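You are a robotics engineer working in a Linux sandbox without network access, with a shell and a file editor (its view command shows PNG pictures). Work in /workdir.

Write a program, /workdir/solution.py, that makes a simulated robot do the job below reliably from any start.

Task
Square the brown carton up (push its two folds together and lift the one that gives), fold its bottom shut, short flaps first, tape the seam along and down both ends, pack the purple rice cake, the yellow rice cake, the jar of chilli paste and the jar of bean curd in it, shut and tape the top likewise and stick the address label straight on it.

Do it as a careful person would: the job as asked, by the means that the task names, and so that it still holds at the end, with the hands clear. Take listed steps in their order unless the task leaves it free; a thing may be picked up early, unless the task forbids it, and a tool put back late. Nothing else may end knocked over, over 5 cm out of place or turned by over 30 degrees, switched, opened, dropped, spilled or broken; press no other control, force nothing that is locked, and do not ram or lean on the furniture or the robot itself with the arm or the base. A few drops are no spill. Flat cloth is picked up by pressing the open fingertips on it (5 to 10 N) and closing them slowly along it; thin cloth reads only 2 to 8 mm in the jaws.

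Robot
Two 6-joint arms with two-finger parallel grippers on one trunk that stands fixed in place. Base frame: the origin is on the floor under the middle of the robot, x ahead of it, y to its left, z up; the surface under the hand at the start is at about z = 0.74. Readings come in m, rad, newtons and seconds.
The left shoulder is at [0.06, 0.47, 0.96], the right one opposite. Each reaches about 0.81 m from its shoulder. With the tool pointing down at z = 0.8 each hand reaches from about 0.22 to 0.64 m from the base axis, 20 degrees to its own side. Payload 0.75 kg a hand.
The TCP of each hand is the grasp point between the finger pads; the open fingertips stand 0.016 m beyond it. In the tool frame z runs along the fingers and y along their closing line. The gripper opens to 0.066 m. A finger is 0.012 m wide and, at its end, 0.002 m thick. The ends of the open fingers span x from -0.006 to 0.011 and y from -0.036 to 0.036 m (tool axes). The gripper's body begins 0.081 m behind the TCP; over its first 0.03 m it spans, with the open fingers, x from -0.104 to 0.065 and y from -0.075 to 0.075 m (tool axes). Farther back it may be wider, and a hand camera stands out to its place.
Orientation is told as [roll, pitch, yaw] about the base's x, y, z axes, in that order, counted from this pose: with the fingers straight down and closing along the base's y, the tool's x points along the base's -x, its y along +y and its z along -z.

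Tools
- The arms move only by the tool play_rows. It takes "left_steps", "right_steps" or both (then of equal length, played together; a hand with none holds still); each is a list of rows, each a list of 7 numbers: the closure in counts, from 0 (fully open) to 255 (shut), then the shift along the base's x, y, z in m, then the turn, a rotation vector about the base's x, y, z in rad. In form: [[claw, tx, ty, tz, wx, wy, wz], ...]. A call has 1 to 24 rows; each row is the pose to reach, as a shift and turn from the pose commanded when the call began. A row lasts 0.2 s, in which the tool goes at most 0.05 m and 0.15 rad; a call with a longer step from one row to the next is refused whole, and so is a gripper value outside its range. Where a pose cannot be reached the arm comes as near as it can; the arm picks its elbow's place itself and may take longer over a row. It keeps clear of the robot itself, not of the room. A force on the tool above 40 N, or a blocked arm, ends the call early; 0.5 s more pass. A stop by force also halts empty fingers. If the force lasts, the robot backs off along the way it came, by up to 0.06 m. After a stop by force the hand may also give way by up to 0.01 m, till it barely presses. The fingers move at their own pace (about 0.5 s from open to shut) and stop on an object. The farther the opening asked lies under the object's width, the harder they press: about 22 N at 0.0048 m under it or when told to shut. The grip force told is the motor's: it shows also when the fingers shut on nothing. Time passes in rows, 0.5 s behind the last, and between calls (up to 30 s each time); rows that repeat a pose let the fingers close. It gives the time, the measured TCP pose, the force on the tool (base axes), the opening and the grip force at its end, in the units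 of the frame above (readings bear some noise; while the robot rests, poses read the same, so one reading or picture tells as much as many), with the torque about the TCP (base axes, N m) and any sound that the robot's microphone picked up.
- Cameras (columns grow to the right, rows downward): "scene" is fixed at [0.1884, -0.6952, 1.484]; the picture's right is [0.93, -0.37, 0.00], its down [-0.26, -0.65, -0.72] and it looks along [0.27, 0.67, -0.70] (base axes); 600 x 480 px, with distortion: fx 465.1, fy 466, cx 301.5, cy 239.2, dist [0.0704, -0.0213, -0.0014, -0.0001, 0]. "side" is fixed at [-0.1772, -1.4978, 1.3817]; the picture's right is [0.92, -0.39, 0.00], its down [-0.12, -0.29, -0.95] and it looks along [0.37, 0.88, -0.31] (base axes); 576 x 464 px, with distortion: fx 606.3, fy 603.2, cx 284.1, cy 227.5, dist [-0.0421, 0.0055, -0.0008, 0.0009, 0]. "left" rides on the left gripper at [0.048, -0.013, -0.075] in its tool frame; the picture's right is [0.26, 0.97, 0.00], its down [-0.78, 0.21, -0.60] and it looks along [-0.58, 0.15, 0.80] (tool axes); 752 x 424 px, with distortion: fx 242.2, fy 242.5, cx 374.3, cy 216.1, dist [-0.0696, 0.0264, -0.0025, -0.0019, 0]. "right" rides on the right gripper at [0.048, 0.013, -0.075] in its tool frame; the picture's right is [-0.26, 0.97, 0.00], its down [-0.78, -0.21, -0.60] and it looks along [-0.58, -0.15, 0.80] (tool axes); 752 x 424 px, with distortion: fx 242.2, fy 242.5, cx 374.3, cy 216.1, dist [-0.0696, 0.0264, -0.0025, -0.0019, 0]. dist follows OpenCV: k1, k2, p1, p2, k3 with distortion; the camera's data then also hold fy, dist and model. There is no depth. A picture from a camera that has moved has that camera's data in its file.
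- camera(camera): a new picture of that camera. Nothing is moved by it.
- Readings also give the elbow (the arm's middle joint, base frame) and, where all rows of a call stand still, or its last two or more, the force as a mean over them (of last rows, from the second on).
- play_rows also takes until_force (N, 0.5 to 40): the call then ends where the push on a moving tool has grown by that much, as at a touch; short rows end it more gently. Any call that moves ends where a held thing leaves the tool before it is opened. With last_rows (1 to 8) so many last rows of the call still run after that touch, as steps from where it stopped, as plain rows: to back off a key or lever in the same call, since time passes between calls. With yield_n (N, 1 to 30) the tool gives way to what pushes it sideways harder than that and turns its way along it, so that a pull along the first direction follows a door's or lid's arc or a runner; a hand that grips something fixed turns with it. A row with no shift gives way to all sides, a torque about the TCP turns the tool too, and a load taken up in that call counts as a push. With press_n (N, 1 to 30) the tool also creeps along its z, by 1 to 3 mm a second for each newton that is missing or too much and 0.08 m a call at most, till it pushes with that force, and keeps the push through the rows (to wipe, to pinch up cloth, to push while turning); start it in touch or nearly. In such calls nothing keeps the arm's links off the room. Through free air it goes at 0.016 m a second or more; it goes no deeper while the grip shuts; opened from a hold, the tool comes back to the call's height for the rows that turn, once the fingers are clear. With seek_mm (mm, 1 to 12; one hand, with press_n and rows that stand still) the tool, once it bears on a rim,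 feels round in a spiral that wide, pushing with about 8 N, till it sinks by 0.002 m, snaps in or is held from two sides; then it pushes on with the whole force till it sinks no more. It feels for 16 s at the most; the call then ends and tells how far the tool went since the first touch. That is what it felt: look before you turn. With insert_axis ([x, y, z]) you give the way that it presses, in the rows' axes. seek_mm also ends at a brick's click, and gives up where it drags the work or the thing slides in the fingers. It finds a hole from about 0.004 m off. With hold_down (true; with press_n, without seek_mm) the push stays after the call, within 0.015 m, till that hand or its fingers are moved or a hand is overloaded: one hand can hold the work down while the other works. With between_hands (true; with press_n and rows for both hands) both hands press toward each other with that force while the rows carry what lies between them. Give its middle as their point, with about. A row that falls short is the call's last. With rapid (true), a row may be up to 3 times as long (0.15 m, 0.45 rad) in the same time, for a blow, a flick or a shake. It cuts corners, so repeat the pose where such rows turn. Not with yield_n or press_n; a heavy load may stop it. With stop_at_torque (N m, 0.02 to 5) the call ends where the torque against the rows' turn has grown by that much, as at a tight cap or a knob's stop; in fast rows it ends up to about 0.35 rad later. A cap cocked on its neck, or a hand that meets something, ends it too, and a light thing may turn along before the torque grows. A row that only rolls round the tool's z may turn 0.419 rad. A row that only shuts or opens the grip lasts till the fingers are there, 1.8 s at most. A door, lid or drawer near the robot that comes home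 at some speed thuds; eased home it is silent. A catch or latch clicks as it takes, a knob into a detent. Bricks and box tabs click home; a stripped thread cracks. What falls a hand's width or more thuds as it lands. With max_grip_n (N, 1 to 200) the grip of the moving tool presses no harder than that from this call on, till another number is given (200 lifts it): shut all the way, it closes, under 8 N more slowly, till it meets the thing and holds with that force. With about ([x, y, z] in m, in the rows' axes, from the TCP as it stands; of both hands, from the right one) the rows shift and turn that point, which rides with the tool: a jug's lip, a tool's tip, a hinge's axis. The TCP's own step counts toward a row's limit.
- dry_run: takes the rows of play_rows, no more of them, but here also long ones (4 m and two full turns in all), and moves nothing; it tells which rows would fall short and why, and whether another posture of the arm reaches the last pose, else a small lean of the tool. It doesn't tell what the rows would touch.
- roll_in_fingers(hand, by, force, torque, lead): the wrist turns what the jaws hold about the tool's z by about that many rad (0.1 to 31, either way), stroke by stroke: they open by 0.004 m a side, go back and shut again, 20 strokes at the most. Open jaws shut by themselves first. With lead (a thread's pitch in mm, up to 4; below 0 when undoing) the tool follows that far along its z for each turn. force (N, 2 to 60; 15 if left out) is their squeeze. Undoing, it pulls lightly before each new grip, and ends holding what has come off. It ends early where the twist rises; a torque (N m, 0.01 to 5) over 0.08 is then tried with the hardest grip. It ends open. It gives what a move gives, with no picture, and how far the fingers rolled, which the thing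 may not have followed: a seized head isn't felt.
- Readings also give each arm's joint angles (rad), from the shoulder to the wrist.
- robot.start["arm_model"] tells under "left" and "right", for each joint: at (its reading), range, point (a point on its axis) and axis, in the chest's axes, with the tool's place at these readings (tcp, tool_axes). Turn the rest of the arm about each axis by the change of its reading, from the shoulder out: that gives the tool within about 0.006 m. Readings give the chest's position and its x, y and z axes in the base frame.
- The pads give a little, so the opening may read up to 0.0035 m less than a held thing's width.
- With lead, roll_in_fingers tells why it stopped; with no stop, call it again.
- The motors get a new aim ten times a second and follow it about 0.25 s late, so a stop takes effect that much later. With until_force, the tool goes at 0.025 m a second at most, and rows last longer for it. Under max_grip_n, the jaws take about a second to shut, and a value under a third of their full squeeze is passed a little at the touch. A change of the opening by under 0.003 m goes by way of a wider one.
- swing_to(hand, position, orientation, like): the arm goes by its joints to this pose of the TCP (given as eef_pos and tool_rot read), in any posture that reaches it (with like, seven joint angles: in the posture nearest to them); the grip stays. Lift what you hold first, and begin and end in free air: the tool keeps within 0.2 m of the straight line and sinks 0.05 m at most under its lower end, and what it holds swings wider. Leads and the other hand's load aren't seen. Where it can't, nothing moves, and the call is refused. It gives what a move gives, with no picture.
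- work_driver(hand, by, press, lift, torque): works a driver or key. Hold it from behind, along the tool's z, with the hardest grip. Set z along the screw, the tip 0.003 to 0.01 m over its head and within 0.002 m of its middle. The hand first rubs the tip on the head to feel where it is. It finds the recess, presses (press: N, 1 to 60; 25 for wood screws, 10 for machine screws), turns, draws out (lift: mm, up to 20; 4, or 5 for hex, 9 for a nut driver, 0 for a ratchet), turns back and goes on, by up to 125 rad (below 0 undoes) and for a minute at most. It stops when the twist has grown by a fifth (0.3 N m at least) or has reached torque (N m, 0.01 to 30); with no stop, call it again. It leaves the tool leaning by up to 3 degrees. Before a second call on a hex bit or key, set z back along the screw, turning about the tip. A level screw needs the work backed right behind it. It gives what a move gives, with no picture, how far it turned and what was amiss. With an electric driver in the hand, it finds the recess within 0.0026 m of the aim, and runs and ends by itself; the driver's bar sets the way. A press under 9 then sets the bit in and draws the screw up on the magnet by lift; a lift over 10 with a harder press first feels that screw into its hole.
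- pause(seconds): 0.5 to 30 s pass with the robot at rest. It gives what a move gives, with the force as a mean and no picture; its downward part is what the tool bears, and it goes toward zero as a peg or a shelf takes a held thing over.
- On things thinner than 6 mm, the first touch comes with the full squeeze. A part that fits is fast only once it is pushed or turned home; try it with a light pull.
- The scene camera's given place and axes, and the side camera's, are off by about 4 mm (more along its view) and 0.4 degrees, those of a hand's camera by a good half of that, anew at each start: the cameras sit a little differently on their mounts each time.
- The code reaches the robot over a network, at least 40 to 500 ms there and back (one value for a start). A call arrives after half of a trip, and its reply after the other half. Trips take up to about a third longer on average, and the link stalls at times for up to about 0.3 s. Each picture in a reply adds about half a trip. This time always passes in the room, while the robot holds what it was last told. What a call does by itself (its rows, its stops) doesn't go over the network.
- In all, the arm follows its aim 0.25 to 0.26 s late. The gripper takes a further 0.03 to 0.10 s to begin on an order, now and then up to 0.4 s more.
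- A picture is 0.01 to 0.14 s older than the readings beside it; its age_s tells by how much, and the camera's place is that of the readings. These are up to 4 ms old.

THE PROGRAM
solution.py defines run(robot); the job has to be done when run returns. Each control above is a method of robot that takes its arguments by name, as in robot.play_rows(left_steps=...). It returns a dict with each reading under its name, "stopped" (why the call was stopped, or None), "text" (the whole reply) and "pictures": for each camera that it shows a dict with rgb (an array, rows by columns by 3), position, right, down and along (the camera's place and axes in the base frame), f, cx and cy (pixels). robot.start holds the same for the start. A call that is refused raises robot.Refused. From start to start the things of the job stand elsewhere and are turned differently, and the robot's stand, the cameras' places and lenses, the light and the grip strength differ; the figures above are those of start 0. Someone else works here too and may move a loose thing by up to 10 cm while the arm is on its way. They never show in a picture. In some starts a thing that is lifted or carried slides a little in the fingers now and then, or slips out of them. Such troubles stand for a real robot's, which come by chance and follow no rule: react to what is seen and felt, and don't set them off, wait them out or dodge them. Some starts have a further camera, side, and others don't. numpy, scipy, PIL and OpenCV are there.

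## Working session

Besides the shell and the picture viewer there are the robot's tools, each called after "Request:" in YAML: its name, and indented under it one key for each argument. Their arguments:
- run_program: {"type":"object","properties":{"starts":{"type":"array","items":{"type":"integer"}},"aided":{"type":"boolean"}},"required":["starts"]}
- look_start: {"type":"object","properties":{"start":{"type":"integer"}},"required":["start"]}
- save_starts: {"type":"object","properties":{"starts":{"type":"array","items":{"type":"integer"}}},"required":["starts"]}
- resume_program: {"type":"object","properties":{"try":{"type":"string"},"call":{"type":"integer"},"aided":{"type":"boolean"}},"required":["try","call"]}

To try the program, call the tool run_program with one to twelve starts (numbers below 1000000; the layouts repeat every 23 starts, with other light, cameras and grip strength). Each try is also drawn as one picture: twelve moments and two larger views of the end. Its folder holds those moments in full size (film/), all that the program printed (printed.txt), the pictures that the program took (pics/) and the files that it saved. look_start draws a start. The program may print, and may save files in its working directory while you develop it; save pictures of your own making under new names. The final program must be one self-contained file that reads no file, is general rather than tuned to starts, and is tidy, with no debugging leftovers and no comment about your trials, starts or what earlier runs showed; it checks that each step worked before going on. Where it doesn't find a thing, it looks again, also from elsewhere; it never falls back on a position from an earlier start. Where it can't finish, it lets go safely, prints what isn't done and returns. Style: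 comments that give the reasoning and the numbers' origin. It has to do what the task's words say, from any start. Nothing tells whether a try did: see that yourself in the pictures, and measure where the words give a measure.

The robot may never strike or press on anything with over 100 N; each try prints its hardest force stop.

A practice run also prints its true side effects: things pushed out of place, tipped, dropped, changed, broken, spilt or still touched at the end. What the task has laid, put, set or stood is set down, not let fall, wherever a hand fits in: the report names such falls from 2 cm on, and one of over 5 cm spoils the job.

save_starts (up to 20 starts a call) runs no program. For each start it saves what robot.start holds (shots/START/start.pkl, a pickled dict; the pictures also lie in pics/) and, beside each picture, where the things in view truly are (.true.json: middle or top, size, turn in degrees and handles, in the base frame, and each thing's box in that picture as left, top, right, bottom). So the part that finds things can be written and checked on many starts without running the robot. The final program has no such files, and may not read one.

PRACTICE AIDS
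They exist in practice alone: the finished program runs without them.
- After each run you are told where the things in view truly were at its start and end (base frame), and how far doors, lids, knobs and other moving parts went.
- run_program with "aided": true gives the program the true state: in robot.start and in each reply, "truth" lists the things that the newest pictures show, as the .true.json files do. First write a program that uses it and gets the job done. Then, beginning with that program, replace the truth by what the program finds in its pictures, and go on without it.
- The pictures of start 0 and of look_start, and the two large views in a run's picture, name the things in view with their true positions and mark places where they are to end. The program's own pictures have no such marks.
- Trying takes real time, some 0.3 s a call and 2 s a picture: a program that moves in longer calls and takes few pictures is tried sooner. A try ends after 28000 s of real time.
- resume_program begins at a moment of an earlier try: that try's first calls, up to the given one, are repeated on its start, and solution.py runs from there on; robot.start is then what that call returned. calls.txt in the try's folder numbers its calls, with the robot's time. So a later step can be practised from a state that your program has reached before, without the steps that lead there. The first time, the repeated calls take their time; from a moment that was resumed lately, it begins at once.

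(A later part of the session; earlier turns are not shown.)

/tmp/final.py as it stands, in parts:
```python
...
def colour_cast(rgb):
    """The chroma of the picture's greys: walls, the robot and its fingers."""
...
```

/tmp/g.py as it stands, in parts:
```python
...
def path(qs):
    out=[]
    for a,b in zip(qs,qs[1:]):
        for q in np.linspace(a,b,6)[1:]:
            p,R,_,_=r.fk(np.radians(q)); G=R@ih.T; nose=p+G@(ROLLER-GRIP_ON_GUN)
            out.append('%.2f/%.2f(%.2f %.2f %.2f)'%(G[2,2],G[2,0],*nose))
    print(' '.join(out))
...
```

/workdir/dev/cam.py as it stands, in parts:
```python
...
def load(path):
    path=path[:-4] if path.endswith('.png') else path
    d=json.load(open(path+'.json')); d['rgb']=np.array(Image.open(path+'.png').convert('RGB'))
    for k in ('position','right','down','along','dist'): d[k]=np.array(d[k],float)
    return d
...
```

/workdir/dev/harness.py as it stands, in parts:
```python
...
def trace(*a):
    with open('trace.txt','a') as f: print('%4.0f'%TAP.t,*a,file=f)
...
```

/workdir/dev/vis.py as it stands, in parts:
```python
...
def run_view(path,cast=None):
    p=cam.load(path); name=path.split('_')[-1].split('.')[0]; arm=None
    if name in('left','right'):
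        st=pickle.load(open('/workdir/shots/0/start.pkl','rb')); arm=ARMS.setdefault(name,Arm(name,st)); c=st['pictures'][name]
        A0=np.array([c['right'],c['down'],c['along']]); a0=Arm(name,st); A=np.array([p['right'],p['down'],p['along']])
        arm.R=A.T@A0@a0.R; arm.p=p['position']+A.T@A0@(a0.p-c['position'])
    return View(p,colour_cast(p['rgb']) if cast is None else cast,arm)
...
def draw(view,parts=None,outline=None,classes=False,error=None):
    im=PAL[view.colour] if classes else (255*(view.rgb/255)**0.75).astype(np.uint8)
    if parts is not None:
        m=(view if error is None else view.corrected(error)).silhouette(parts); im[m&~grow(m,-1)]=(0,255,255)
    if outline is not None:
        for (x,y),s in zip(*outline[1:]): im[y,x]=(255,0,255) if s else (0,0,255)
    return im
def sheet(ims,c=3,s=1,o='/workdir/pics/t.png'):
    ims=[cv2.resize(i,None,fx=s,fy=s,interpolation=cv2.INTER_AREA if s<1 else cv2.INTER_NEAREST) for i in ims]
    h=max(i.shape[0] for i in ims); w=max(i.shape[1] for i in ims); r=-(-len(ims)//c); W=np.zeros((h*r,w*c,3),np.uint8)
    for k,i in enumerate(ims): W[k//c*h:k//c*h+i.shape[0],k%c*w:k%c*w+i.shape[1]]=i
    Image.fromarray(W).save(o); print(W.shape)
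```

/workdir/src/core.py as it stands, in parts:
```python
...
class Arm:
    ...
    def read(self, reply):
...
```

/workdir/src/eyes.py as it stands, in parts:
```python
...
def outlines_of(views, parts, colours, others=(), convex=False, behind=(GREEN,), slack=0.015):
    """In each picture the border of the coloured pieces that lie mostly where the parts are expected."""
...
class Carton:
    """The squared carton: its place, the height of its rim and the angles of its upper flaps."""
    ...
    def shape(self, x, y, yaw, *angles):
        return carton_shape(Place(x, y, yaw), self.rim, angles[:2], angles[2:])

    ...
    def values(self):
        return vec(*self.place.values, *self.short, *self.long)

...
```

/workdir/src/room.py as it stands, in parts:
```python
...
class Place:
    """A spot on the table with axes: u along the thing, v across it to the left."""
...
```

```bash
cd /workdir; cat src/sight.py; cat dev/show.py
```

```text
from core import *

# ---------------------------------------------------------------- pictures

DARK, LIGHT, GREEN, BROWN, CREAM, ORANGE, YELLOW, RED, PURPLE, PRINT = range(10)
# Typical (log red/green, log blue/green) of each surface once the greys are balanced.
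SHADES = [(LIGHT, 0, 0), (LIGHT, 0.08, 0.08), (GREEN, -0.23, -0.17), (BROWN, 0.2, -0.25), (BROWN, 0.23, -0.42),
          (CREAM, 0.04, -0.21), (ORANGE, 0.42, -0.55), (ORANGE, 0.39, -0.85), (YELLOW, 0.14, -0.78),
          (YELLOW, 0.19, -1.2), (RED, 0.75, -0.08), (RED, 1.1, -0.2), (PURPLE, 0.33, 0.33), (PRINT, -0.55, -0.45)]


def chroma(rgb):
    light = np.log(cv2.GaussianBlur(rgb.astype(np.float32), (0, 0), 0.8) + 4)
    return light[..., [0, 2]] - light[..., [1]], light[..., 1]


def colour_cast(rgb):
    """The chroma of the picture's greys: walls, the robot and its fingers."""
    shade, light = chroma(rgb)
    shade, cast = shade[light > 3.6], np.zeros(2)
    for radius in (0.2, 0.12, 0.08):
        cast = np.median(shade[np.linalg.norm(shade - cast, axis=1) < radius], axis=0)
    return cast


def grow(mask, pixels):
    """The mask widened, or with a negative count narrowed, by so many pixels."""
    disc = cv2.getStructuringElement(cv2.MORPH_ELLIPSE, (2 * abs(pixels) + 1,) * 2)
    return (cv2.dilate if pixels > 0 else cv2.erode)(mask.astype(np.uint8), disc) > 0


def blobs(mask, least):
    """The mask's connected pieces of at least so many pixels, the largest first."""
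    count, labels, stats, _ = cv2.connectedComponentsWithStats(mask.astype(np.uint8))
    return [labels == k for k in 1 + np.argsort(-stats[1:, 4]) if stats[k, 4] >= least]


class View:
    """A picture with its camera and the colour class of each pixel."""

    def __init__(self, picture, cast, arm=None):
        self.rgb, self.mount = picture["rgb"], arm or "scene"
        self.position = vec(*picture["position"])
        self.axes = np.array([picture["right"], picture["down"], picture["along"]], float)
        self.lens = vec([picture["f"], 0, picture["cx"]], [0, picture.get("fy", picture["f"]), picture["cy"]], [0, 0, 1])
        self.dist = vec(*picture.get("dist", (0,) * 5))
        self.f = picture["f"]
        self.pivot = arm.p if arm else self.position
        shade, self.light = chroma(self.rgb)
        self.shade = shade - cast.astype(np.float32)
        gaps = [(self.shade[..., 0] - a) ** 2 + (self.shade[..., 1] - b) ** 2 for _, a, b in SHADES]
        self.colour = np.array([name for name, _, _ in SHADES])[np.argmin(gaps, axis=0)]
        self.colour[(self.light < 3.1) & (self.colour != RED) | (self.light < 4.5) & (self.colour == LIGHT)] = DARK

    def shows(self, *colours):
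        return np.isin(self.colour, colours)

    def rays(self, pixels):
        flat = cv2.undistortPoints(np.array(pixels, float).reshape(-1, 1, 2), self.lens, self.dist)[:, 0]
        rays = np.column_stack([flat, np.ones(len(flat))]) @ self.axes
        return rays / np.linalg.norm(rays, axis=1, keepdims=True)

    def on_level(self, pixels, z):
        rays = self.rays(pixels)
        return self.position + rays * ((z - self.position[2]) / np.minimum(rays[:, 2], -1e-3))[:, None]

    def project(self, points):
        """The pixels of the points; those behind the camera or far to its side land outside the picture."""
        local = (np.reshape(points, (-1, 3)) - self.position) @ self.axes.T
        x, y = (local[:, :2] / np.maximum(local[:, 2:], 1e-6)).T
        r2 = np.minimum(x * x + y * y, 4.0)
        k1, k2, p1, p2, _ = self.dist
        scale = 1 + k1 * r2 + k2 * r2 * r2
        flat = np.column_stack([x * scale + 2 * p1 * x * y + p2 * (r2 + 2 * x * x),
                                y * scale + 2 * p2 * x * y + p1 * (r2 + 2 * y * y)])
        return np.where(r2[:, None] < 4.0, flat * np.diag(self.lens)[:2] + self.lens[:2, 2], -1e4)

    def sample(self, image, points, outside=0):
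        """The image's values at the points."""
        x, y = np.round(self.project(points)).astype(int).T
        inside = (x >= 0) & (y >= 0) & (x < image.shape[1]) & (y < image.shape[0])
        values = np.full((len(x), *image.shape[2:]), outside, image.dtype)
        values[inside] = image[y[inside], x[inside]]
        return values.reshape(np.shape(points)[:-1] + image.shape[2:])

    def corrected(self, error):
        """The same picture with its camera turned about the pivot and shifted."""
        view, R = copy.copy(self), rot(error[:3])
        view.position, view.axes = self.pivot + error[3:] + R @ (self.position - self.pivot), self.axes @ R.T
        return view

    def outside(self, parts, rays):
        """By how many pixels each ray passes outside the convex parts; negative inside."""
        distance = np.full(len(rays), np.inf)
        for points in parts:
            faces = ConvexHull(np.vstack([points - self.position, np.zeros(3)])).equations
            sides = faces[np.abs(faces[:, 3]) < 1e-9, :3]
            if len(sides):
                distance = np.minimum(distance, (rays @ sides.T).max(axis=1))
        return np.minimum(distance, 1) * self.f

    def silhouette(self, parts, margin=0):
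        """The pixels that the parts cover, widened by a margin in pixels."""
        height, width = self.colour.shape
        grid = np.stack(np.meshgrid(np.arange(1.5, width, 4), np.arange(1.5, height, 4)), axis=-1)
        distance = self.outside(parts, self.rays(grid)).reshape(grid.shape[:2])
        return cv2.resize(distance, None, fx=4, fy=4)[:height, :width] < margin

    def outline(self, mask, behind=(GREEN,), count=240):
        """Pixels along the mask's border, and which of them border on what can only lie behind the thing."""
        to_mask, to_ground = (cv2.distanceTransform((~region).astype(np.uint8), cv2.DIST_L2, 5)
                              for region in (mask, grow(grow(self.shows(*behind) & ~mask, -1), 1)))
        # Blur leaves a fringe of mixed colour; the true edge runs along its middle.
        fringe = to_mask + to_ground < 6.5
        contours, _ = cv2.findContours((mask | fringe & (to_mask < to_ground)).astype(np.uint8),
                                       cv2.RETR_EXTERNAL, cv2.CHAIN_APPROX_NONE)
        pixels = np.vstack([contour[:, 0] for contour in contours] + [np.zeros((0, 2), int)])
        pixels = pixels[::len(pixels) // count + 1]
        return self, pixels, to_ground[pixels[:, 1], pixels[:, 0]] < 3.5


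class Fit:
    """A model laid over its outlines in one or more pictures.

    shape(*values) gives the model as convex point sets. The values begin at `guess` and are expected
    within `spread` of it. Each camera's pose error is an unknown too, within what the task states;
    the result is told as the `trusted` arm's readings would tell it. Pictures that an earlier fit
    has `aligned` are taken as they are."""

    def __init__(self, shape, guess, spread, outlines, trusted=None, aligned=False):
        outlines = [outline for outline in outlines if len(outline[1]) > 8]
        mounts = list(dict.fromkeys(view.mount for view, _, _ in outlines))
        scales = np.reshape([[0.05] * 3 + [0.0005 if mount is trusted else 0.006] * 2 + [0.004] if isinstance(mount, Arm)
                             else [0.005] * 6 for mount in mounts], (-1, 6)) * (0.02 if aligned else 1)
        rays = [view.rays(pixels) for view, pixels, _ in outlines]
        owner = [mounts.index(view.mount) for view, _, _ in outlines]
        sure = np.concatenate([outline[2] for outline in outlines] + [np.zeros(0, bool)])
        guess, spread, size = vec(*guess), vec(*spread), len(guess)
        own = np.repeat(owner, [len(ray) for ray in rays])[:, None] == np.arange(len(mounts))

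        def misses(x, nudge=0):
            """How far outside the model each border pixel lies; as such it is half a pixel inside."""
            parts, errors = shape(*(guess + x[:size] * spread)), (x[size:].reshape(-1, 6) + nudge) * scales
            return np.concatenate([view.corrected(errors[k]).outside(parts, ray @ rot(errors[k, :3]).T) + 0.6
                                   for (view, _, _), ray, k in zip(outlines, rays, owner)] + [np.zeros(0)])

        # Gauss-Newton steps in units of the spreads, with ever less weight on pixels that lie far off.
        x, unknowns = np.zeros(size + scales.size), np.eye(size + scales.size)
        gap = misses(x)
        for tolerance in (16, 12, 8, 6, 4, 3, 2, 1.5, 1.5, 1.5) if outlines else ():
            by_value = np.array([misses(x + 0.01 * nudge) - gap for nudge in unknowns[:size]]).T
            by_error = np.array([misses(x, 0.01 * nudge) - gap for nudge in np.eye(6)]).T
            slopes = np.hstack([by_value, (own[:, :, None] * by_error[:, None]).reshape(len(gap), -1)]) / 0.01
            # A border on what may hide the thing only has to lie within it.
            weights = 0.36 * (sure | (gap > 0)) / (tolerance ** 2 + gap ** 2)
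            x = x - np.linalg.solve(slopes.T * weights @ slopes + unknowns, slopes.T * weights @ gap + x)
            gap = misses(x)
        self.values = guess + x[:size] * spread
        self.parts = shape(*self.values)
        self.errors = dict(zip(mounts, x[size:].reshape(-1, 6) * scales))
        self.support = int((np.abs(gap[sure]) < 2.5).sum())
        self.agreement = self.support / max((sure | (gap > 2.5)).sum(), 1)

    def corrected(self, view):
        return view.corrected(self.errors.get(view.mount, np.zeros(6)))


# ---------------------------------------------------------------- shapes

def box(centre, axes, size):
    signs = np.array(list(itertools.product((-0.5, 0.5), repeat=3)))
    return centre + (signs * size) @ np.transpose(axes)


def drum(centre, axes, rings):
    """A round body about the third axis, from its (height, radius) rings."""
    c, s = cos_sin(np.arange(0, 360, 15))
    return centre + np.vstack([np.column_stack([c * r, s * r, 0 * c + h]) for h, r in rings]) @ np.transpose(axes)
#!/usr/bin/env python3
"""show.py RUN_START pattern [n0 n1] [-c classes]: montage of a run's pictures"""
import sys,glob,os; sys.path[:0]=['/workdir/dev']
from vis import *
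import argparse
ap=argparse.ArgumentParser(); ap.add_argument('run'); ap.add_argument('n',nargs='*'); ap.add_argument('-c',type=int,default=3); ap.add_argument('-s',type=float,default=0.65); ap.add_argument('-k',action='store_true'); a=ap.parse_args()
d=glob.glob('/workdir/runs/%s'%a.run.replace('_','_start'))[0]; fs=sorted(glob.glob(d+'/pics/*.png'),key=lambda f:int(os.path.basename(f).split('_')[0]))
if not a.n: print(' '.join(os.path.basename(f)[:-4].replace('_left','l').replace('_right','r').replace('_scene','s') for f in fs)); sys.exit()
sel=[]
for n in a.n:
    if ':' in n: sel+=fs[slice(*[int(x) if x else None for x in n.replace('m','-').split(':')])]
    else: sel+=[f for f in fs if int(os.path.basename(f).split('_')[0])==int(n)]
ims=[]
for f in sel:
    name=f.split('_')[-1]; first=[g for g in fs if g.endswith(name)][0]; v=run_view(f,colour_cast(cam.load(first)['rgb']))
    for k in (False,True)[:1+a.k]:
        im=np.ascontiguousarray(draw(v,classes=k)); cv2.putText(im,os.path.basename(f)[:-4],(4,18),0,0.6,(255,0,255),2); ims.append(im)
sheet(ims,a.c,a.s)
```

```bash
cd /workdir; cat src/room.py; cat dev/vis.py; cat dev/harness.py dev/stages.py
```

```text
from sight import *

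# Sizes in m, from the things' outlines in the pictures.
TABLE = 0.74
LENGTH, WIDTH, HEIGHT, FLAP, BOARD = 0.24, 0.17, 0.111, 0.086, 0.0035
FLAT = vec(LENGTH + WIDTH + 0.003, HEIGHT + 2 * FLAP, 0.01)
UPSIDE_DOWN, UPRIGHT = HEIGHT + FLAP, HEIGHT + BOARD      # the height of the rim above the table
JAR_RADIUS, JAR_HEIGHT = 0.026, 0.058
CAKE = vec(0.123, 0.05, 0.036)
LABEL, FEEDER = vec(0.114, 0.076, 0.001), vec(0.12, 0.112, 0.075)
# The gun's frame: x from the handle to the roller, y toward the blade, z up as it lies; the origin is
# in the middle of its outline, GUN_HEIGHT over the table.
GUN_HEIGHT = 0.029
HANDLE, ROLL, ROLLER, ROLLER_RADIUS = vec(-0.087, -0.0175, 0), vec(0.036, 0.0075, 0), vec(0.1415, -0.0505, 0), 0.012


class Place:
    """A spot on the table with axes: u along the thing, v across it to the left."""

    def __init__(self, x, y, yaw):
        self.values, self.yaw = vec(x, y, yaw), yaw
        self.centre, self.axes = vec(x, y, TABLE), turn(Z, yaw)
        self.u, self.v = self.axes.T[:2]

    def at(self, u=0.0, v=0.0, z=0.0):
        return self.centre + self.axes @ vec(u, v, z)

    def local(self, points):
        return (points - self.centre) @ self.axes

    def moved(self, u=0.0, v=0.0, yaw=0.0):
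        return Place(*self.at(u, v)[:2], self.yaw + yaw)

    def toward(self, other, t):
        return Place(*self.values + (other.values - self.values) * t)

    def near(self, other, distance, degrees):
        return np.linalg.norm(self.centre - other.centre) < distance and abs(wrap(self.yaw - other.yaw, 180)) < degrees

    def box(self, size, u=0.0, v=0.0, z=0.0):
        """A box that stands at the height z."""
        return box(self.at(u, v, z + size[2] / 2), self.axes, size)


def flat_shape(place):
    return [place.box(FLAT, z=0.004)]


def tube_shape(place, angle):
    """The carton on its side, its walls raised to the angle; the place is the middle of the lower wall."""
    c, s = cos_sin(angle)
    return [vec(*[place.at(u + top * c, v, top * s + z) for u in (-LENGTH / 2 - 0.002, LENGTH / 2 + 0.002)
                  for v in (-FLAT[1] / 2, FLAT[1] / 2) for top, z in ((0, 0), (WIDTH, BOARD))])]


def carton_shape(place, rim, short=(), long=()):
    """The carton with the angles of its upper flaps (0 up, 90 shut), first the one at -u or -v."""
    parts = [place.box((LENGTH + BOARD, WIDTH + BOARD, rim))]
    for inward, half, size, hinge, angles in ((place.u, LENGTH / 2, WIDTH - 0.006, rim - 0.004, short),
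                                              (place.v, WIDTH / 2, LENGTH - 0.002, rim, long)):
        for inward, angle in zip((inward, -inward), angles):
            along = -lean(-inward, angle)
            parts.append(box(place.at(z=hinge) - inward * half + along * FLAP / 2, frame(along, inward), (BOARD, size, FLAP)))
    return parts


def jar_shape(place):
    return [drum(place.centre, place.axes, ((0, 0.022), (0.005, JAR_RADIUS), (0.04, JAR_RADIUS), (JAR_HEIGHT, 0.025)))]


def cake_shape(place):
    """A pillow: rounded across, and thinner toward its ends."""
    c, s = cos_sin(np.arange(0, 360, 30))
    c, s = np.sign(c) * np.abs(c) ** 0.7, np.sign(s) * np.abs(s) ** 0.7
    rings = [np.column_stack([0 * c + end * u, c * across, s * up]) for end in (-1, 1)
             for u, across, up in ((0.55, 1, 1), (0.85, 0.85, 0.7), (1, 0.45, 0.2))]
    return [place.at(z=CAKE[2] / 2) + np.vstack(rings) * CAKE / 2 @ place.axes.T]


def gun_parts():
    """Handle, roll, the tape from the roll round the roller, its tail, and the plate, in the gun's frame."""
    roll, roller = (drum(centre, np.eye(3), ((-0.024, radius), (0.024, radius)))
                    for centre, radius in ((ROLL, 0.055), (ROLLER, ROLLER_RADIUS)))
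    web, tail = (np.vstack([roller, vec([x, y, -0.024], [x, y, 0.024])]) for x, y in ((0.08, 0.04), (0.131, -0.028)))
    plate = vec(*[(x, y, z) for x, y in ((-0.03, -0.03), (-0.03, 0.012), (0.15, -0.06), (0.135, -0.025))
                  for z in (-GUN_HEIGHT, -0.026)])
    return [box(HANDLE, np.eye(3), (0.133, 0.02, 0.031)), roll, web, tail, plate]


GUN = gun_parts()


def gun_shape(place):
    return [place.at(z=GUN_HEIGHT) + points @ place.axes.T for points in GUN]


def label_shape(place):
    return [place.box(LABEL, z=FEEDER[2] - LABEL[2] / 2)]


def feeder_shape(place):
    """The feeder with its label, whose middle is the place and whose free end points along -u."""
    return [place.box(FEEDER, u=0.026), *label_shape(place)]


def leaflet_shape(place):
    """The stand behind the middle of its foot: 0.41 m wide, 0.3 m long and leaning back by 30 degrees."""
    return [vec(*[place.at(u, v, z) for u, z in ((0, 0), (0.15, 0.26), (0.17, 0)) for v in (-0.205, 0.205)])]


def separation(first, second):
    """How far apart two lists of convex parts are, at the least."""
    def beyond(part, points):
        faces = ConvexHull(part).equations
        return (points @ faces[:, :3].T + faces[:, 3]).min(axis=0).max()
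    return min(max(beyond(a, b), beyond(b, a)) for a in first for b in second)


# Balls (x, y, z, radius) in the tool frame that cover the hand: its rail, its two cameras and its body.
HAND_BALLS = vec([0, -0.06, -0.1, 0.019], [0, 0.06, -0.1, 0.019], [0, -0.028, -0.105, 0.028], [0, 0.028, -0.105, 0.028],
                 [-0.087, 0, -0.116, 0.027], [-0.05, 0, -0.12, 0.02], [0.052, 0, -0.077, 0.022],
                 [0, 0, -0.14, 0.036], [0, 0, -0.2, 0.036])
# The same for a finger; its y counts from the pad.
FINGER_BALLS = vec([0.002, 0.002, 0.011, 0.006], [0, 0.005, -0.012, 0.009], [0, 0.008, -0.038, 0.015], [0, 0.01, -0.065, 0.02])
SLAB = box(vec(0, 0, 0.8575), np.eye(3), (0.41, 1.3, 0.055))      # the plate that carries both arms


def arm_shape(arm):
    """Boxes round the fingers, the hand and the forearm."""
    p, R, places, _ = arm.fk(arm.q)
    elbow, wrist = places[2:4]
    return [box(p - R[:, 2] * 0.03, R, (0.03, 0.09, 0.09)), box(p + R @ vec(-0.02, 0, -0.145), R, (0.17, 0.15, 0.13)),
            box((elbow + wrist) / 2, frame(wrist - elbow, X + Z), (0.06, 0.06, FOREARM + 0.06))]


class Room:
    """What the arms have to keep clear of: convex parts by name."""

    def __init__(self):
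        self.faces = {}
        self.put("slab", [SLAB])

    def plus(self, name, parts):
        """A copy of the room with one thing more, or in another place."""
        room = copy.copy(self)
        room.faces = dict(self.faces)
        room.put(name, parts)
        return room

    def put(self, name, parts):
        self.faces[name] = [ConvexHull(points).equations for points in parts]

    def drop(self, name):
        self.faces.pop(name, None)

    def distance(self, points, but=()):
        """How far each point is, at the least, from the nearest part."""
        return np.min([(points @ faces[:, :3].T + faces[:, 3]).max(axis=1)
                       for name, parts in self.faces.items() if name not in but for faces in parts], axis=0)

    def clearance(self, arm, q, gap=None, but=(), loaded=True):
        """The least distance between the room and the forearm, the hand or what it carries."""
        p, R, places, _ = arm.fk(q)
        finger = FINGER_BALLS + vec(0, (arm.gap if gap is None else gap) / 2, 0, 0)
        balls = np.vstack([HAND_BALLS, finger, finger * vec(1, -1, 1, 1), arm.carried[:None if loaded else 0]])
        points = np.vstack([p + balls[:, :3] @ R.T, np.linspace(places[3], places[2], 6)[1:]])
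        distance = np.minimum(self.distance(points, but), points[:, 2] - TABLE + 0.02)
        return (distance - np.append(balls[:, 3], [0.032] * 5)).min()

    def room_for(self, arm, ways, but=()):
        """The empty hand's least clearance at these way points; -1 if one is out of easy reach."""
        try:
            return min(self.clearance(arm, arm.posture(way, 0.12), way.gap, but, False) for way in ways)
        except Failed:
            return -1.0

    def route(self, arm, way, margin=0.03):
        """Postures from the arm's present one to the way point: up, across and down as far as needed."""
        start, end = arm.q_goal, arm.posture(arm.eased(way))

        def lifted(q, height):
            p, R, places, _ = arm.fk(q)
            wrist = places[3] + Z * height - arm.shoulder
            room = np.sqrt(max(0.585 ** 2 - wrist[2] ** 2, 0)) / np.hypot(*wrist[:2])
            return arm.nearest(p + Z * height - wrist * vec(1, 1, 0) * max(1 - room, 0), R, q) if height else q

        def least(a, b):
            count = int(np.abs(b - a).max() / 0.06) + 2
            return min(self.clearance(arm, q) for q in np.linspace(a, b, count))

        def shortfall(a, b, *ends):
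            """By how much the leg comes nearer to things than the margin, or than its fixed ends are."""
            return max(min([margin] + [self.clearance(arm, q) - 0.003 for q in ends]) - least(a, b), 0)

        heights = (0, 0.04, 0.08, 0.13, 0.19, 0.26)
        ups, downs = ([(h, top, shortfall(q, top, q)) for h in heights for top in [lifted(q, h)] if top is not None]
                      for q in (start, end))
        best = (np.inf, None)
        for (h0, q0, miss0), (h1, q1, miss1) in sorted(itertools.product(ups, downs), key=lambda pair: pair[0][0] + pair[1][0]):
            if miss0 + miss1 < best[0]:
                miss = miss0 + miss1 + shortfall(q0, q1, *[q for h, q in ((h0, q0), (h1, q1)) if not h])
                best = min(best, (miss + 0.002 * (h0 + h1) * (miss > 0), [start, q0, q1, end]), key=lambda entry: entry[0])
        self.miss = best[0]  # dev
        return best[1]
import sys,json,glob,pickle; sys.path[:0]=['/workdir/dev','/workdir/src']
from sight import *; from truth import things,flat
import cam
from PIL import Image
np.set_printoptions(precision=3,suppress=True,linewidth=200)
PAL=np.array([[0,0,0],[255,255,255],[0,140,0],[150,100,50],[255,240,170],[255,120,0],[255,255,0],[255,0,0],[160,0,200],[0,255,200]],np.uint8)
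def start_views(s):
    st=pickle.load(open('/workdir/shots/%d/start.pkl'%s,'rb')); V={}
    for k,p in st['pictures'].items(): V[k]=View(p,colour_cast(p['rgb']),Arm(k,st) if k in('left','right') else None)
    return V
def run_view(path,cast=None):
    p=cam.load(path); name=path.split('_')[-1].split('.')[0]; arm=None
    if name in('left','right'):
        st=pickle.load(open('/workdir/shots/0/start.pkl','rb')); arm=ARMS.setdefault(name,Arm(name,st)); c=st['pictures'][name]
        A0=np.array([c['right'],c['down'],c['along']]); a0=Arm(name,st); A=np.array([p['right'],p['down'],p['along']])
        arm.R=A.T@A0@a0.R; arm.p=p['position']+A.T@A0@(a0.p-c['position'])
    return View(p,colour_cast(p['rgb']) if cast is None else cast,arm)
ARMS={}
def draw(view,parts=None,outline=None,classes=False,error=None):
    im=PAL[view.colour] if classes else (255*(view.rgb/255)**0.75).astype(np.uint8)
    if parts is not None:
        m=(view if error is None else view.corrected(error)).silhouette(parts); im[m&~grow(m,-1)]=(0,255,255)
    if outline is not None:
        for (x,y),s in zip(*outline[1:]): im[y,x]=(255,0,255) if s else (0,0,255)
    return im
def sheet(ims,c=3,s=1,o='/workdir/pics/t.png'):
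    ims=[cv2.resize(i,None,fx=s,fy=s,interpolation=cv2.INTER_AREA if s<1 else cv2.INTER_NEAREST) for i in ims]
    h=max(i.shape[0] for i in ims); w=max(i.shape[1] for i in ims); r=-(-len(ims)//c); W=np.zeros((h*r,w*c,3),np.uint8)
    for k,i in enumerate(ims): W[k//c*h:k//c*h+i.shape[0],k%c*w:k%c*w+i.shape[1]]=i
    Image.fromarray(W).save(o); print(W.shape)
"""development harness: logs against the truth, marks for resuming"""
import sys, os, pickle, traceback, time
sys.path[:0]=['/workdir/src','/workdir/dev']
from eyes import *
import eyes, motion
np.set_printoptions(precision=3, suppress=True, linewidth=200)
class Tap:
    """wraps the robot: keeps the time and the truth"""
    def __init__(s,robot):
        s._r=robot; s.start=robot.start; s.t=robot.start.get('time',0); s.truth={}; s.fresh={}; s.take(robot.start); s.Refused=getattr(robot,'Refused',Exception); s.calls=0
    def take(s,r):
        for t in r.get('truth') or []: k=t['name'].replace('brown carton ',''); s.truth[k]=t; s.fresh[k]=s.t
    def __getattr__(s,name):
        def call(**k):
            r=getattr(s._r,name)(**k); s.t=r.get('time',s.t); s.take(r); s.calls+=1
            if r.get('stopped'): log('!',caller(),r['stopped'][:200])
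            for l in r['text'].split('\n'):
                if 'as far as' in l: trace('!',caller(),l[:120])
            return r
        return call
TAP=None
def mm(e): return ','.join('%d'%round(x*1e3) for x in e)
def trace(*a):
    with open('trace.txt','a') as f: print('%4.0f'%TAP.t,*a,file=f)
def log(*a): print('%4.0f'%TAP.t,*a); trace(*a)
def caller():
    f=[f for f in traceback.extract_stack() if '/src/' in f.filename and 'motion' not in f.filename and f.name[0]!='<'][-1]; return '%s:%d'%(f.name,f.lineno)
def now(k): return TAP.truth.get(k) if TAP.fresh.get(k,-9)>=TAP.t-0.01 else None
def true_place(name):
    if name=='flat carton':
        t=now('brown carton')
        if not t: return None
        return np.r_[(vec(*t['centre'])+turn(Z,t['yaw'])@X*0.085)[:2],t['yaw']]
    t=now({'tape gun':'red tape gun','label feeder':'address label'}.get(name,name))
    return t and np.r_[t['centre'][:2],t['yaw']+(0 if 'gun' in name else 90)]
def angles(): return ' '.join('%s=%.0f'%(''.join(w[0] for w in k.split()),v['now']) for k,v in sorted(TAP.truth.items()) if 'now' in v and now(k))
def state(w,tag='',to=log,arms=None): to(tag,' | '.join('%s p%s e%s F%s w%.0f'%(a.name[0],','.join('%.1f'%x for x in a.point(a.goal.point)*1e3),mm(-a.behind()),mm(a.force/1e3),a.width*1e3) for a in arms or w.arms))
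def save_picture(name,ims,c=3):
    import vis; vis.sheet(ims,c,1,name)
def install():
    find=Worker.find
    def logged_find(w,thing,views,within=None,trusted=None):
        f=find(w,thing,views,within,trusted); t=true_place(thing.name)
        if not f: log('find',thing.name,'NOT FOUND',t)
        else:
            p=thing.place.values
            (log if t is not None and np.linalg.norm(p[:2]-t[:2])>(0.012 if within else 0.035) else trace)('find',thing.name,p.round(2),'' if t is None else 'err %s,%.0f'%(mm(p[:2]-t[:2]),0 if 'jar' in thing.name else wrap(p[2]-t[2],180)),'' if f is True else '%d/%.2f'%(f.support,f.agreement))
        return f
    Worker.find=logged_find
    fc=Worker.fit_carton
    def logged_fit(w,views,shape,guess,spread,trusted=None):
        try: f=fc(w,views,shape,guess,spread,trusted)
        except Failed: log('carton fit FAILED',guess[0],now('brown carton'),angles()); raise
        t=now('brown carton'); e=''
        if t:
            P=Place(*f.values[:3]); l=P.local(vec(*t['centre'])); e='true u%d v%d yaw%.0f tilt%d'%(l[0]*1e3,(l[1]-np.sign(l[1])*0.085*(t['tilt']>45))*1e3,wrap(t['yaw']-P.yaw,180),t['tilt'])
        (log if f.agreement<0.75 else trace)('carton',f.values[:2],f.values[2:].round(),'%d/%.2f'%(f.support,f.agreement),e,angles()); return f
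    Worker.fit_carton=logged_fit
    move=Robot.move
    def logged_move(w,paths,**k):
        try: return move(w,paths,**k)
        finally: state(w,'#%d %s'%(TAP.calls,caller()),trace,list(listed(paths)))
    Robot.move=logged_move
    init=Failed.__init__
    def logged_init(e,*a):
        init(e,*a)
        if 'cannot reach' not in a[0]: log('(%s) %s'%(caller(),a[0]))
    Failed.__init__=logged_init
    route=Room.route
    def logged_route(room,arm,way,*a,**k):
        r=route(room,arm,way,*a,**k)
        if room.miss>0.012: log('route of',arm.name,'short by %.0f mm'%(room.miss*1e3),'in',[f.name for f in traceback.extract_stack()[-6:-2] if f.name not in('<dictcomp>','travel')][-2:])
        return r
    Room.route=logged_route
VERBOSE=[True]
def run_stages(robot,stages,make,resume=None,until=None,tries=3):
    """stages: [(name,function)]; resume=(run folder, stage name done)"""
    global TAP
    install(); marks={}
    if resume:
        marks=pickle.load(open('/workdir/%s/marks.pkl'%resume[0],'rb')); t,blob=marks[resume[1]]; w=loads(blob)
        TAP=w.robot=Tap(robot); TAP.t,TAP.calls=t; names=[n for n,_ in stages]; stages=stages[names.index(resume[1])+1:]
    else:
        TAP=Tap(robot); w=make(TAP)
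    for name,stage in stages:
        import job
        for k in range(tries):
            try: stage(w); break
            except Exception as e:
                log('FAILED in',name,'' if isinstance(e,Failed) and 'cannot reach' not in str(e) else repr(e),*['%s:%d'%(os.path.basename(f.filename)[:-3],f.lineno) for f in traceback.extract_tb(e.__traceback__) if '/src/' in f.filename and 'motion' not in f.filename]); state(w,to=trace)
                w.look(*w.arms); trace(angles())
                if k==tries-1 or not isinstance(e,Failed): return w
                job.let_go(w)
        if name in('tape1','tape2','label','pack'): w.look(*w.arms)
        trace('done',name); print('%s@%d'%(name,TAP.calls),end=' '); marks[name]=((TAP.t,TAP.calls),dumps(w)); pickle.dump(marks,open('marks.pkl','wb'))
        if name==until: break
    return w
def dumps(w):
    d=dict(w.__dict__); d.pop('robot'); d['things']={k:t.place for k,t in w.things.items()}
    for k in ('flat','gun','feeder','goods','leaflet'): d.pop(k)
    return pickle.dumps(d)
def dump(name,obj): pickle.dump(obj,open('%s_%d.pkl'%(name,TAP.calls),'wb'))
def loads(blob):
    d=pickle.loads(blob); w=Worker.__new__(Worker); places=d.pop('things'); w.__dict__.update(d)
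    w.things={t.name:t for t in things_of_the_job()}
    for k,p in places.items(): w.things[k].place=p
    w.flat,w.gun,*_,w.leaflet,w.feeder=w.things.values(); w.goods=[t for n,t in w.things.items() if 'cake' in n or 'jar' in n]
    return w
def true_gun(w):
    """the gun's true origin and axes from the truth, near to the hand's reading"""
    g=now('red tape gun')
    if not g: return None
    c=vec(*g['centre']); h=vec(*g['handles'][0])-c; G0=w.right.R@frame(lean(X,54),X).T
    def pose(x): return rot(x[:3])@G0@rot(Y*x[3])
    def f(x):
        G=pose(x)
        return np.r_[(G@vec(-0.093,-0.0175,0)-h)/0.0006,(np.degrees(np.arccos(G[2,2]))-g['tilt'])/0.4,wrap(heading(G[:,0])-g['yaw'])*np.hypot(*G[:2,0])/0.4,x[:3]/0.06,x[3]/0.5]
    return c,pose(least_squares(f,np.zeros(4)).x)
def true_carton(w):
    t=now('brown carton'); P=w.carton.place
    if not t: return None
    l=P.local(vec(*t['centre'])); Q=Place(*t['centre'][:2],P.yaw+wrap(t['yaw']-P.yaw,180))
    return Q.moved(v=-np.sign(l[1])*0.085)
def true_roller(w):
    """roller in the true carton's axes from its rim, and the gun's roll/yaw against the carton"""
    g,P=true_gun(w),true_carton(w)
    if g is None or P is None: return None
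    a=g[1][:,2]@P.axes
    return P.local(g[0]+g[1]@ROLLER)-Z*w.carton.rim,np.degrees(np.arcsin(a[[0,2]])),round(np.degrees(np.arctan2(g[1][:,0]@P.u,-g[1][2,0])))
from harness import *
from job import *
STAGES=[('survey',Worker.survey),('clear',clear_the_place),('square',square_up),('stand',stand_on_its_top),('bottom',fold_bottom),('tape1',tape_shut),
        ('over',turn_over),('pack',pack),('top',fold_top),('tape2',tape_shut),('label',stick_label)]
```

```bash
cd /workdir; df -h . | tail -1; cat > dev/cset.py <<'E'
"""carton fits of earlier runs: pictures and truth"""
import sys,glob,os,re; sys.path[:0]=['/workdir/dev','/workdir/src']
from vis import *
from eyes import *
def cases(pattern):
    out=[]
    for d in sorted(glob.glob('/workdir/runs/%s'%pattern)):
        if not os.path.exists(d+'/trace.txt'): continue
        pics={int(os.path.basename(f).split('_')[0]):f for f in glob.glob(d+'/pics/*.png') if not os.path.basename(f).startswith('000')}
        call=0; stage='survey'; prev=''
        for l in open(d+'/trace.txt'):
            m=re.match(r'\s*\d+ #(\d+) (\S+)',l)
            if m: call=int(m[1]); prev=m[2]
            m=re.match(r'\s*\d+ done (\w+)',l)
            if m: stage=m[1]
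            m=re.match(r'\s*(\d+) carton \[(.*?)\] \[(.*?)\] (\d+)/(\S+) true u(\S+) v(\S+) yaw(\S+) tilt(\d+) (.*)',l)
            if m and int(m[9])>45:
                v=vec(*map(float,(m[2]+' '+m[3]).split())); A=dict((k,float(x)) for k,x in (s.split('=') for s in m[10].split()))
                fs=[pics[k] for k in range(call+1,call+4) if k in pics]
                out.append(dict(run=os.path.basename(d),t=int(m[1]),stage=stage,fit=v,score=(int(m[4]),float(m[5])),err=(float(m[6]),float(m[7]),float(m[8])),A=A,files=fs,dir=d))
    return out
CAST={}
def views_of(c):
    out=[]
    for f in c['files']:
        name=f.split('_')[-1]; k=(c['dir'],name)
        if k not in CAST: CAST[k]=colour_cast(cam.load(sorted(glob.glob(c['dir']+'/pics/*_'+name))[0])['rgb'])
        out.append(run_view(f,CAST[k]))
    return out
if __name__=='__main__':
    for c in cases(sys.argv[1]): print(c['run'],c['t'],c['stage'],c['score'],c['err'],c['fit'].round(0)[2:],c['A'].get('lw'),[os.path.basename(f) for f in c['files']])
E
python3 dev/cset.py '077*' | cut -c1-170; ls runs/077_start1/pics | head -5;  python3 dev/cset.py '07[2-7]*' | wc -l
```

```text
/dev/vda        252G  3.3G   78G   5% /
077_start1 244 square (217, 0.72) (2.0, 21.0, 0.0) [-79.   4.   3. -15.  -3.] 85.0 []
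077_start1 249 stand (243, 0.82) (-27.0, 2.0, -0.0) [-79.   7. -18. -10. -13.] 85.0 []
077_start1 264 stand (252, 0.73) (-23.0, 0.0, -3.0) [-95.   3. -14.  -9. -13.] 85.0 []
077_start1 284 stand (234, 0.81) (-16.0, 0.0, -0.0) [-101.   -6.  -11.   -8.   -4.] 85.0 ['185_scene.png', '186_left.png', '187_right.png']
077_start1 298 stand (252, 0.76) (-19.0, -1.0, -1.0) [-94. -15. -10.  -8.  -5.] 85.0 ['198_scene.png', '199_left.png']
077_start1 318 stand (239, 0.78) (-20.0, 0.0, -2.0) [-96. -10.  -8.  -6.  -2.] 84.0 ['211_scene.png', '212_left.png']
077_start12 206 square (362, 0.96) (2.0, 1.0, -1.0) [-90.  -4.  -3.   1.  -4.] 90.0 []
077_start12 208 stand (371, 0.95) (2.0, 0.0, -1.0) [-90.  -3.  -4.   1.  -3.] 90.0 ['135_scene.png']
077_start12 226 stand (358, 0.91) (2.0, -1.0, -1.0) [-95.  -5.  -4.   1.  -3.] 90.0 []
077_start6 183 square (381, 0.92) (0.0, -2.0, -1.0) [-91.  -4.  -4.  -1.  -3.] 88.0 []
077_start6 185 stand (337, 0.91) (-1.0, -4.0, -1.0) [-91.  -6.  -4.  -1.  -4.] 88.0 ['113_scene.png']
077_start6 205 stand (340, 0.85) (-1.0, 1.0, -1.0) [-97.  -1.  -6. -36.  -8.] 89.0 []
077_start6 220 stand (324, 0.79) (4.0, -5.0, 0.0) [-95.  -6. -15. -32.  -7.] 88.0 ['134_scene.png', '135_left.png']
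077_start6 254 stand (368, 0.91) (0.0, -4.0, -0.0) [-95.  89.  90. -31.  -5.] 88.0 ['148_right.png']
077_start6 273 stand (313, 0.89) (-3.0, 1.0, 1.0) [-37.  89.  90. -32.  -5.] 88.0 ['158_scene.png', '159_left.png', '160_right.png']
077_start6 291 stand (309, 0.9) (-2.0, 1.0, 2.0) [-38.  89.  90. -33.  -5.] 88.0 []
077_start6 309 stand (310, 0.84) (-3.0, 2.0, 1.0) [-37.  89.  90. -34.  -6.] 88.0 []
077_start6 340 bottom (373, 0.86) (-2.0, -2.0, 2.0) [-39.  90.  90.  52.  49.] 88.0 []
077_start6 498 bottom (341, 0.83) (-5.0, -4.0, 0.0) [-37.  90.  90.  72.  44.] 88.0 ['286_scene.png']
077_start6 507 bottom (353, 0.85) (-2.0, -3.0, 1.0) [-38.  90.  90.  83.  43.] 88.0 []
077_start6 655 bottom (350, 0.83) (0.0, -5.0, 1.0) [-37.  90.  90.  74.  43.] 88.0 ['380_scene.png']
077_start6 666 bottom (362, 0.87) (-1.0, -2.0, 1.0) [-37.  90.  90.  82.  43.] 88.0 ['388_scene.png', '390_scene.png']
077_start6 819 bottom (339, 0.82) (-5.0, -3.0, 0.0) [-35.  90.  90.  70.  45.] 88.0 ['475_scene.png']
000_left.json
000_left.png
000_right.json
000_right.png
000_scene.json
285
```

```bash
cd /workdir; sed -n '155,166p' runs/077_start1/calls.txt | cut -c1-150; ls runs/077_start1/pics | grep png | tr '\n' ' ' | cut -c1-900
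```

```text
155 244.0 s play_rows
156 244.1 s camera
157 244.3 s camera
158 244.4 s camera
159 248.6 s play_rows
160 248.7 s camera
161 248.9 s camera
162 249.0 s camera
163 253.0 s play_rows
164 254.2 s play_rows
165 255.2 s play_rows
166 256.0 s play_rows
000_left.png 000_right.png 000_scene.png 000_side.png 002_left.png 003_right.png 005_left.png 006_right.png 008_scene.png 011_left.png 024_left.png 034_scene.png 035_left.png 036_right.png 043_left.png 058_left.png 080_scene.png 081_left.png 082_right.png 090_scene.png 091_left.png 092_right.png 100_scene.png 101_left.png 102_right.png 104_scene.png 105_left.png 106_right.png 137_scene.png 138_left.png 139_right.png 165_scene.png 166_left.png 167_right.png 181_scene.png 182_left.png 183_right.png 185_scene.png 186_left.png 187_right.png 198_scene.png 199_left.png 200_right.png 203_scene.png 204_left.png 205_right.png 211_scene.png 212_left.png 213_right.png 223_scene.png 224_left.png 225_right.png 228_scene.png 229_left.png 230_right.png 236_scene.png 237_left.png 238_right.png 241_scene.png 242_left.png 243_right.png 
```

```bash
cd /workdir; python3 - <<'E'
s=open('dev/cset.py').read()
s=s.replace("""        call=0; stage""","""        order=[pics[k] for k in sorted(pics)]; cams=[(int(l.split()[0])) for l in open(d+'/calls.txt') if l.split()[-1]=='camera']
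        if len(cams)!=len(order): continue
        pics=dict(zip(cams,order))
        call=0; stage""")
open('dev/cset.py','w').write(s)
E
python3 dev/cset.py '077*' | cut -c1-170 | head -8;  python3 dev/cset.py '07[2-7]*' | awk '{print $1}' | uniq -c | tr '\n' ' '
```

```text
077_start1 244 square (217, 0.72) (2.0, 21.0, 0.0) [-79.   4.   3. -15.  -3.] 85.0 ['181_scene.png', '182_left.png', '183_right.png']
077_start1 249 stand (243, 0.82) (-27.0, 2.0, -0.0) [-79.   7. -18. -10. -13.] 85.0 ['185_scene.png', '186_left.png', '187_right.png']
077_start1 264 stand (252, 0.73) (-23.0, 0.0, -3.0) [-95.   3. -14.  -9. -13.] 85.0 ['198_scene.png', '199_left.png', '200_right.png']
077_start1 284 stand (234, 0.81) (-16.0, 0.0, -0.0) [-101.   -6.  -11.   -8.   -4.] 85.0 ['211_scene.png', '212_left.png', '213_right.png']
077_start1 298 stand (252, 0.76) (-19.0, -1.0, -1.0) [-94. -15. -10.  -8.  -5.] 85.0 ['223_scene.png', '224_left.png', '225_right.png']
077_start1 318 stand (239, 0.78) (-20.0, 0.0, -2.0) [-96. -10.  -8.  -6.  -2.] 84.0 ['236_scene.png', '237_left.png', '238_right.png']
077_start12 206 square (362, 0.96) (2.0, 1.0, -1.0) [-90.  -4.  -3.   1.  -4.] 90.0 ['152_scene.png', '153_left.png', '154_right.png']
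077_start12 208 stand (371, 0.95) (2.0, 0.0, -1.0) [-90.  -3.  -4.   1.  -3.] 90.0 ['156_scene.png', '157_left.png', '158_right.png']
      6 072_start1       9 072_start11       9 072_start16       9 072_start3      18 072_start4       9 073_start0       6 073_start11       9 073_start12      11 073_start16       9 073_start2      14 073_start3      12 073_start7      14 073_start9      14 074_start0      14 074_start11      19 074_start12       4 074_start14      13 074_start5      10 076_start1       8 076_start12      25 076_start14       3 076_start2      14 076_start6       6 077_start1       3 077_start12      14 077_start6 
```

```bash
cd /workdir; cat > /tmp/v1.py <<'E'
import sys; sys.path[:0]=['/workdir/dev','/workdir/src']
from cset import *
def show(cs):
    ims=[]
    for c in cs:
        V=views_of(c); C=Carton(Place(*c['fit'][:3]),UPSIDE_DOWN if c['stage'] in('square','stand','bottom') else UPRIGHT)
        O=outlines_of(V,C.shape(*c['fit']),(BROWN,ORANGE)); f=Fit(C.shape,c['fit'],(0.02,0.02,5,8,8,8,8),O)
        print(f.values.round(3),f.support,f.agreement,{getattr(k,'name',k):(np.degrees(e[:3]).round(1),(e[3:]*1e3).round()) for k,e in f.errors.items()})
        for o in O:
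            im=draw(o[0],f.parts,o,error=f.errors[o[0].mount]); x,y=o[1].mean(0).astype(int)
            w=130 if o[0].mount=='scene' else 190
            im=cv2.copyMakeBorder(im,200,200,200,200,0)[y+200-w:y+200+w,x+200-w:x+200+w]; ims.append(cv2.resize(im,(400,400)))
    sheet(ims,3,1)
show([c for c in cases('077*') if (c['run'][-2:],c['t']) in (('t1',264),('t6',498))])
E
python3 /tmp/v1.py
```

```text
[  0.405  -0.081 -94.523  -7.975 -14.755 -17.028 -15.201] 247 0.7138728323699421 {'scene': (array([-0.3, -0.1, -0. ]), array([ 0., -1.,  4.])), 'left': (array([ 0.9, -1.2,  0.7]), array([ 1., -1.,  8.])), 'right': (array([ 1.5, -0.3,  0.1]), array([-2.,  2.,  3.]))}
[  0.382  -0.078 -36.897  90.     90.     78.395  41.885] 327 0.7676056338028169 {'scene': (array([-0.1,  0.1, -0. ]), array([  2.,   6., -10.])), 'left': (array([ 1.7,  0.3, -0. ]), array([-0., -7., -9.])), 'right': (array([ 2.4,  2.1, -3.4]), array([-3., -3.,  0.]))}
(800, 1200, 3)
```

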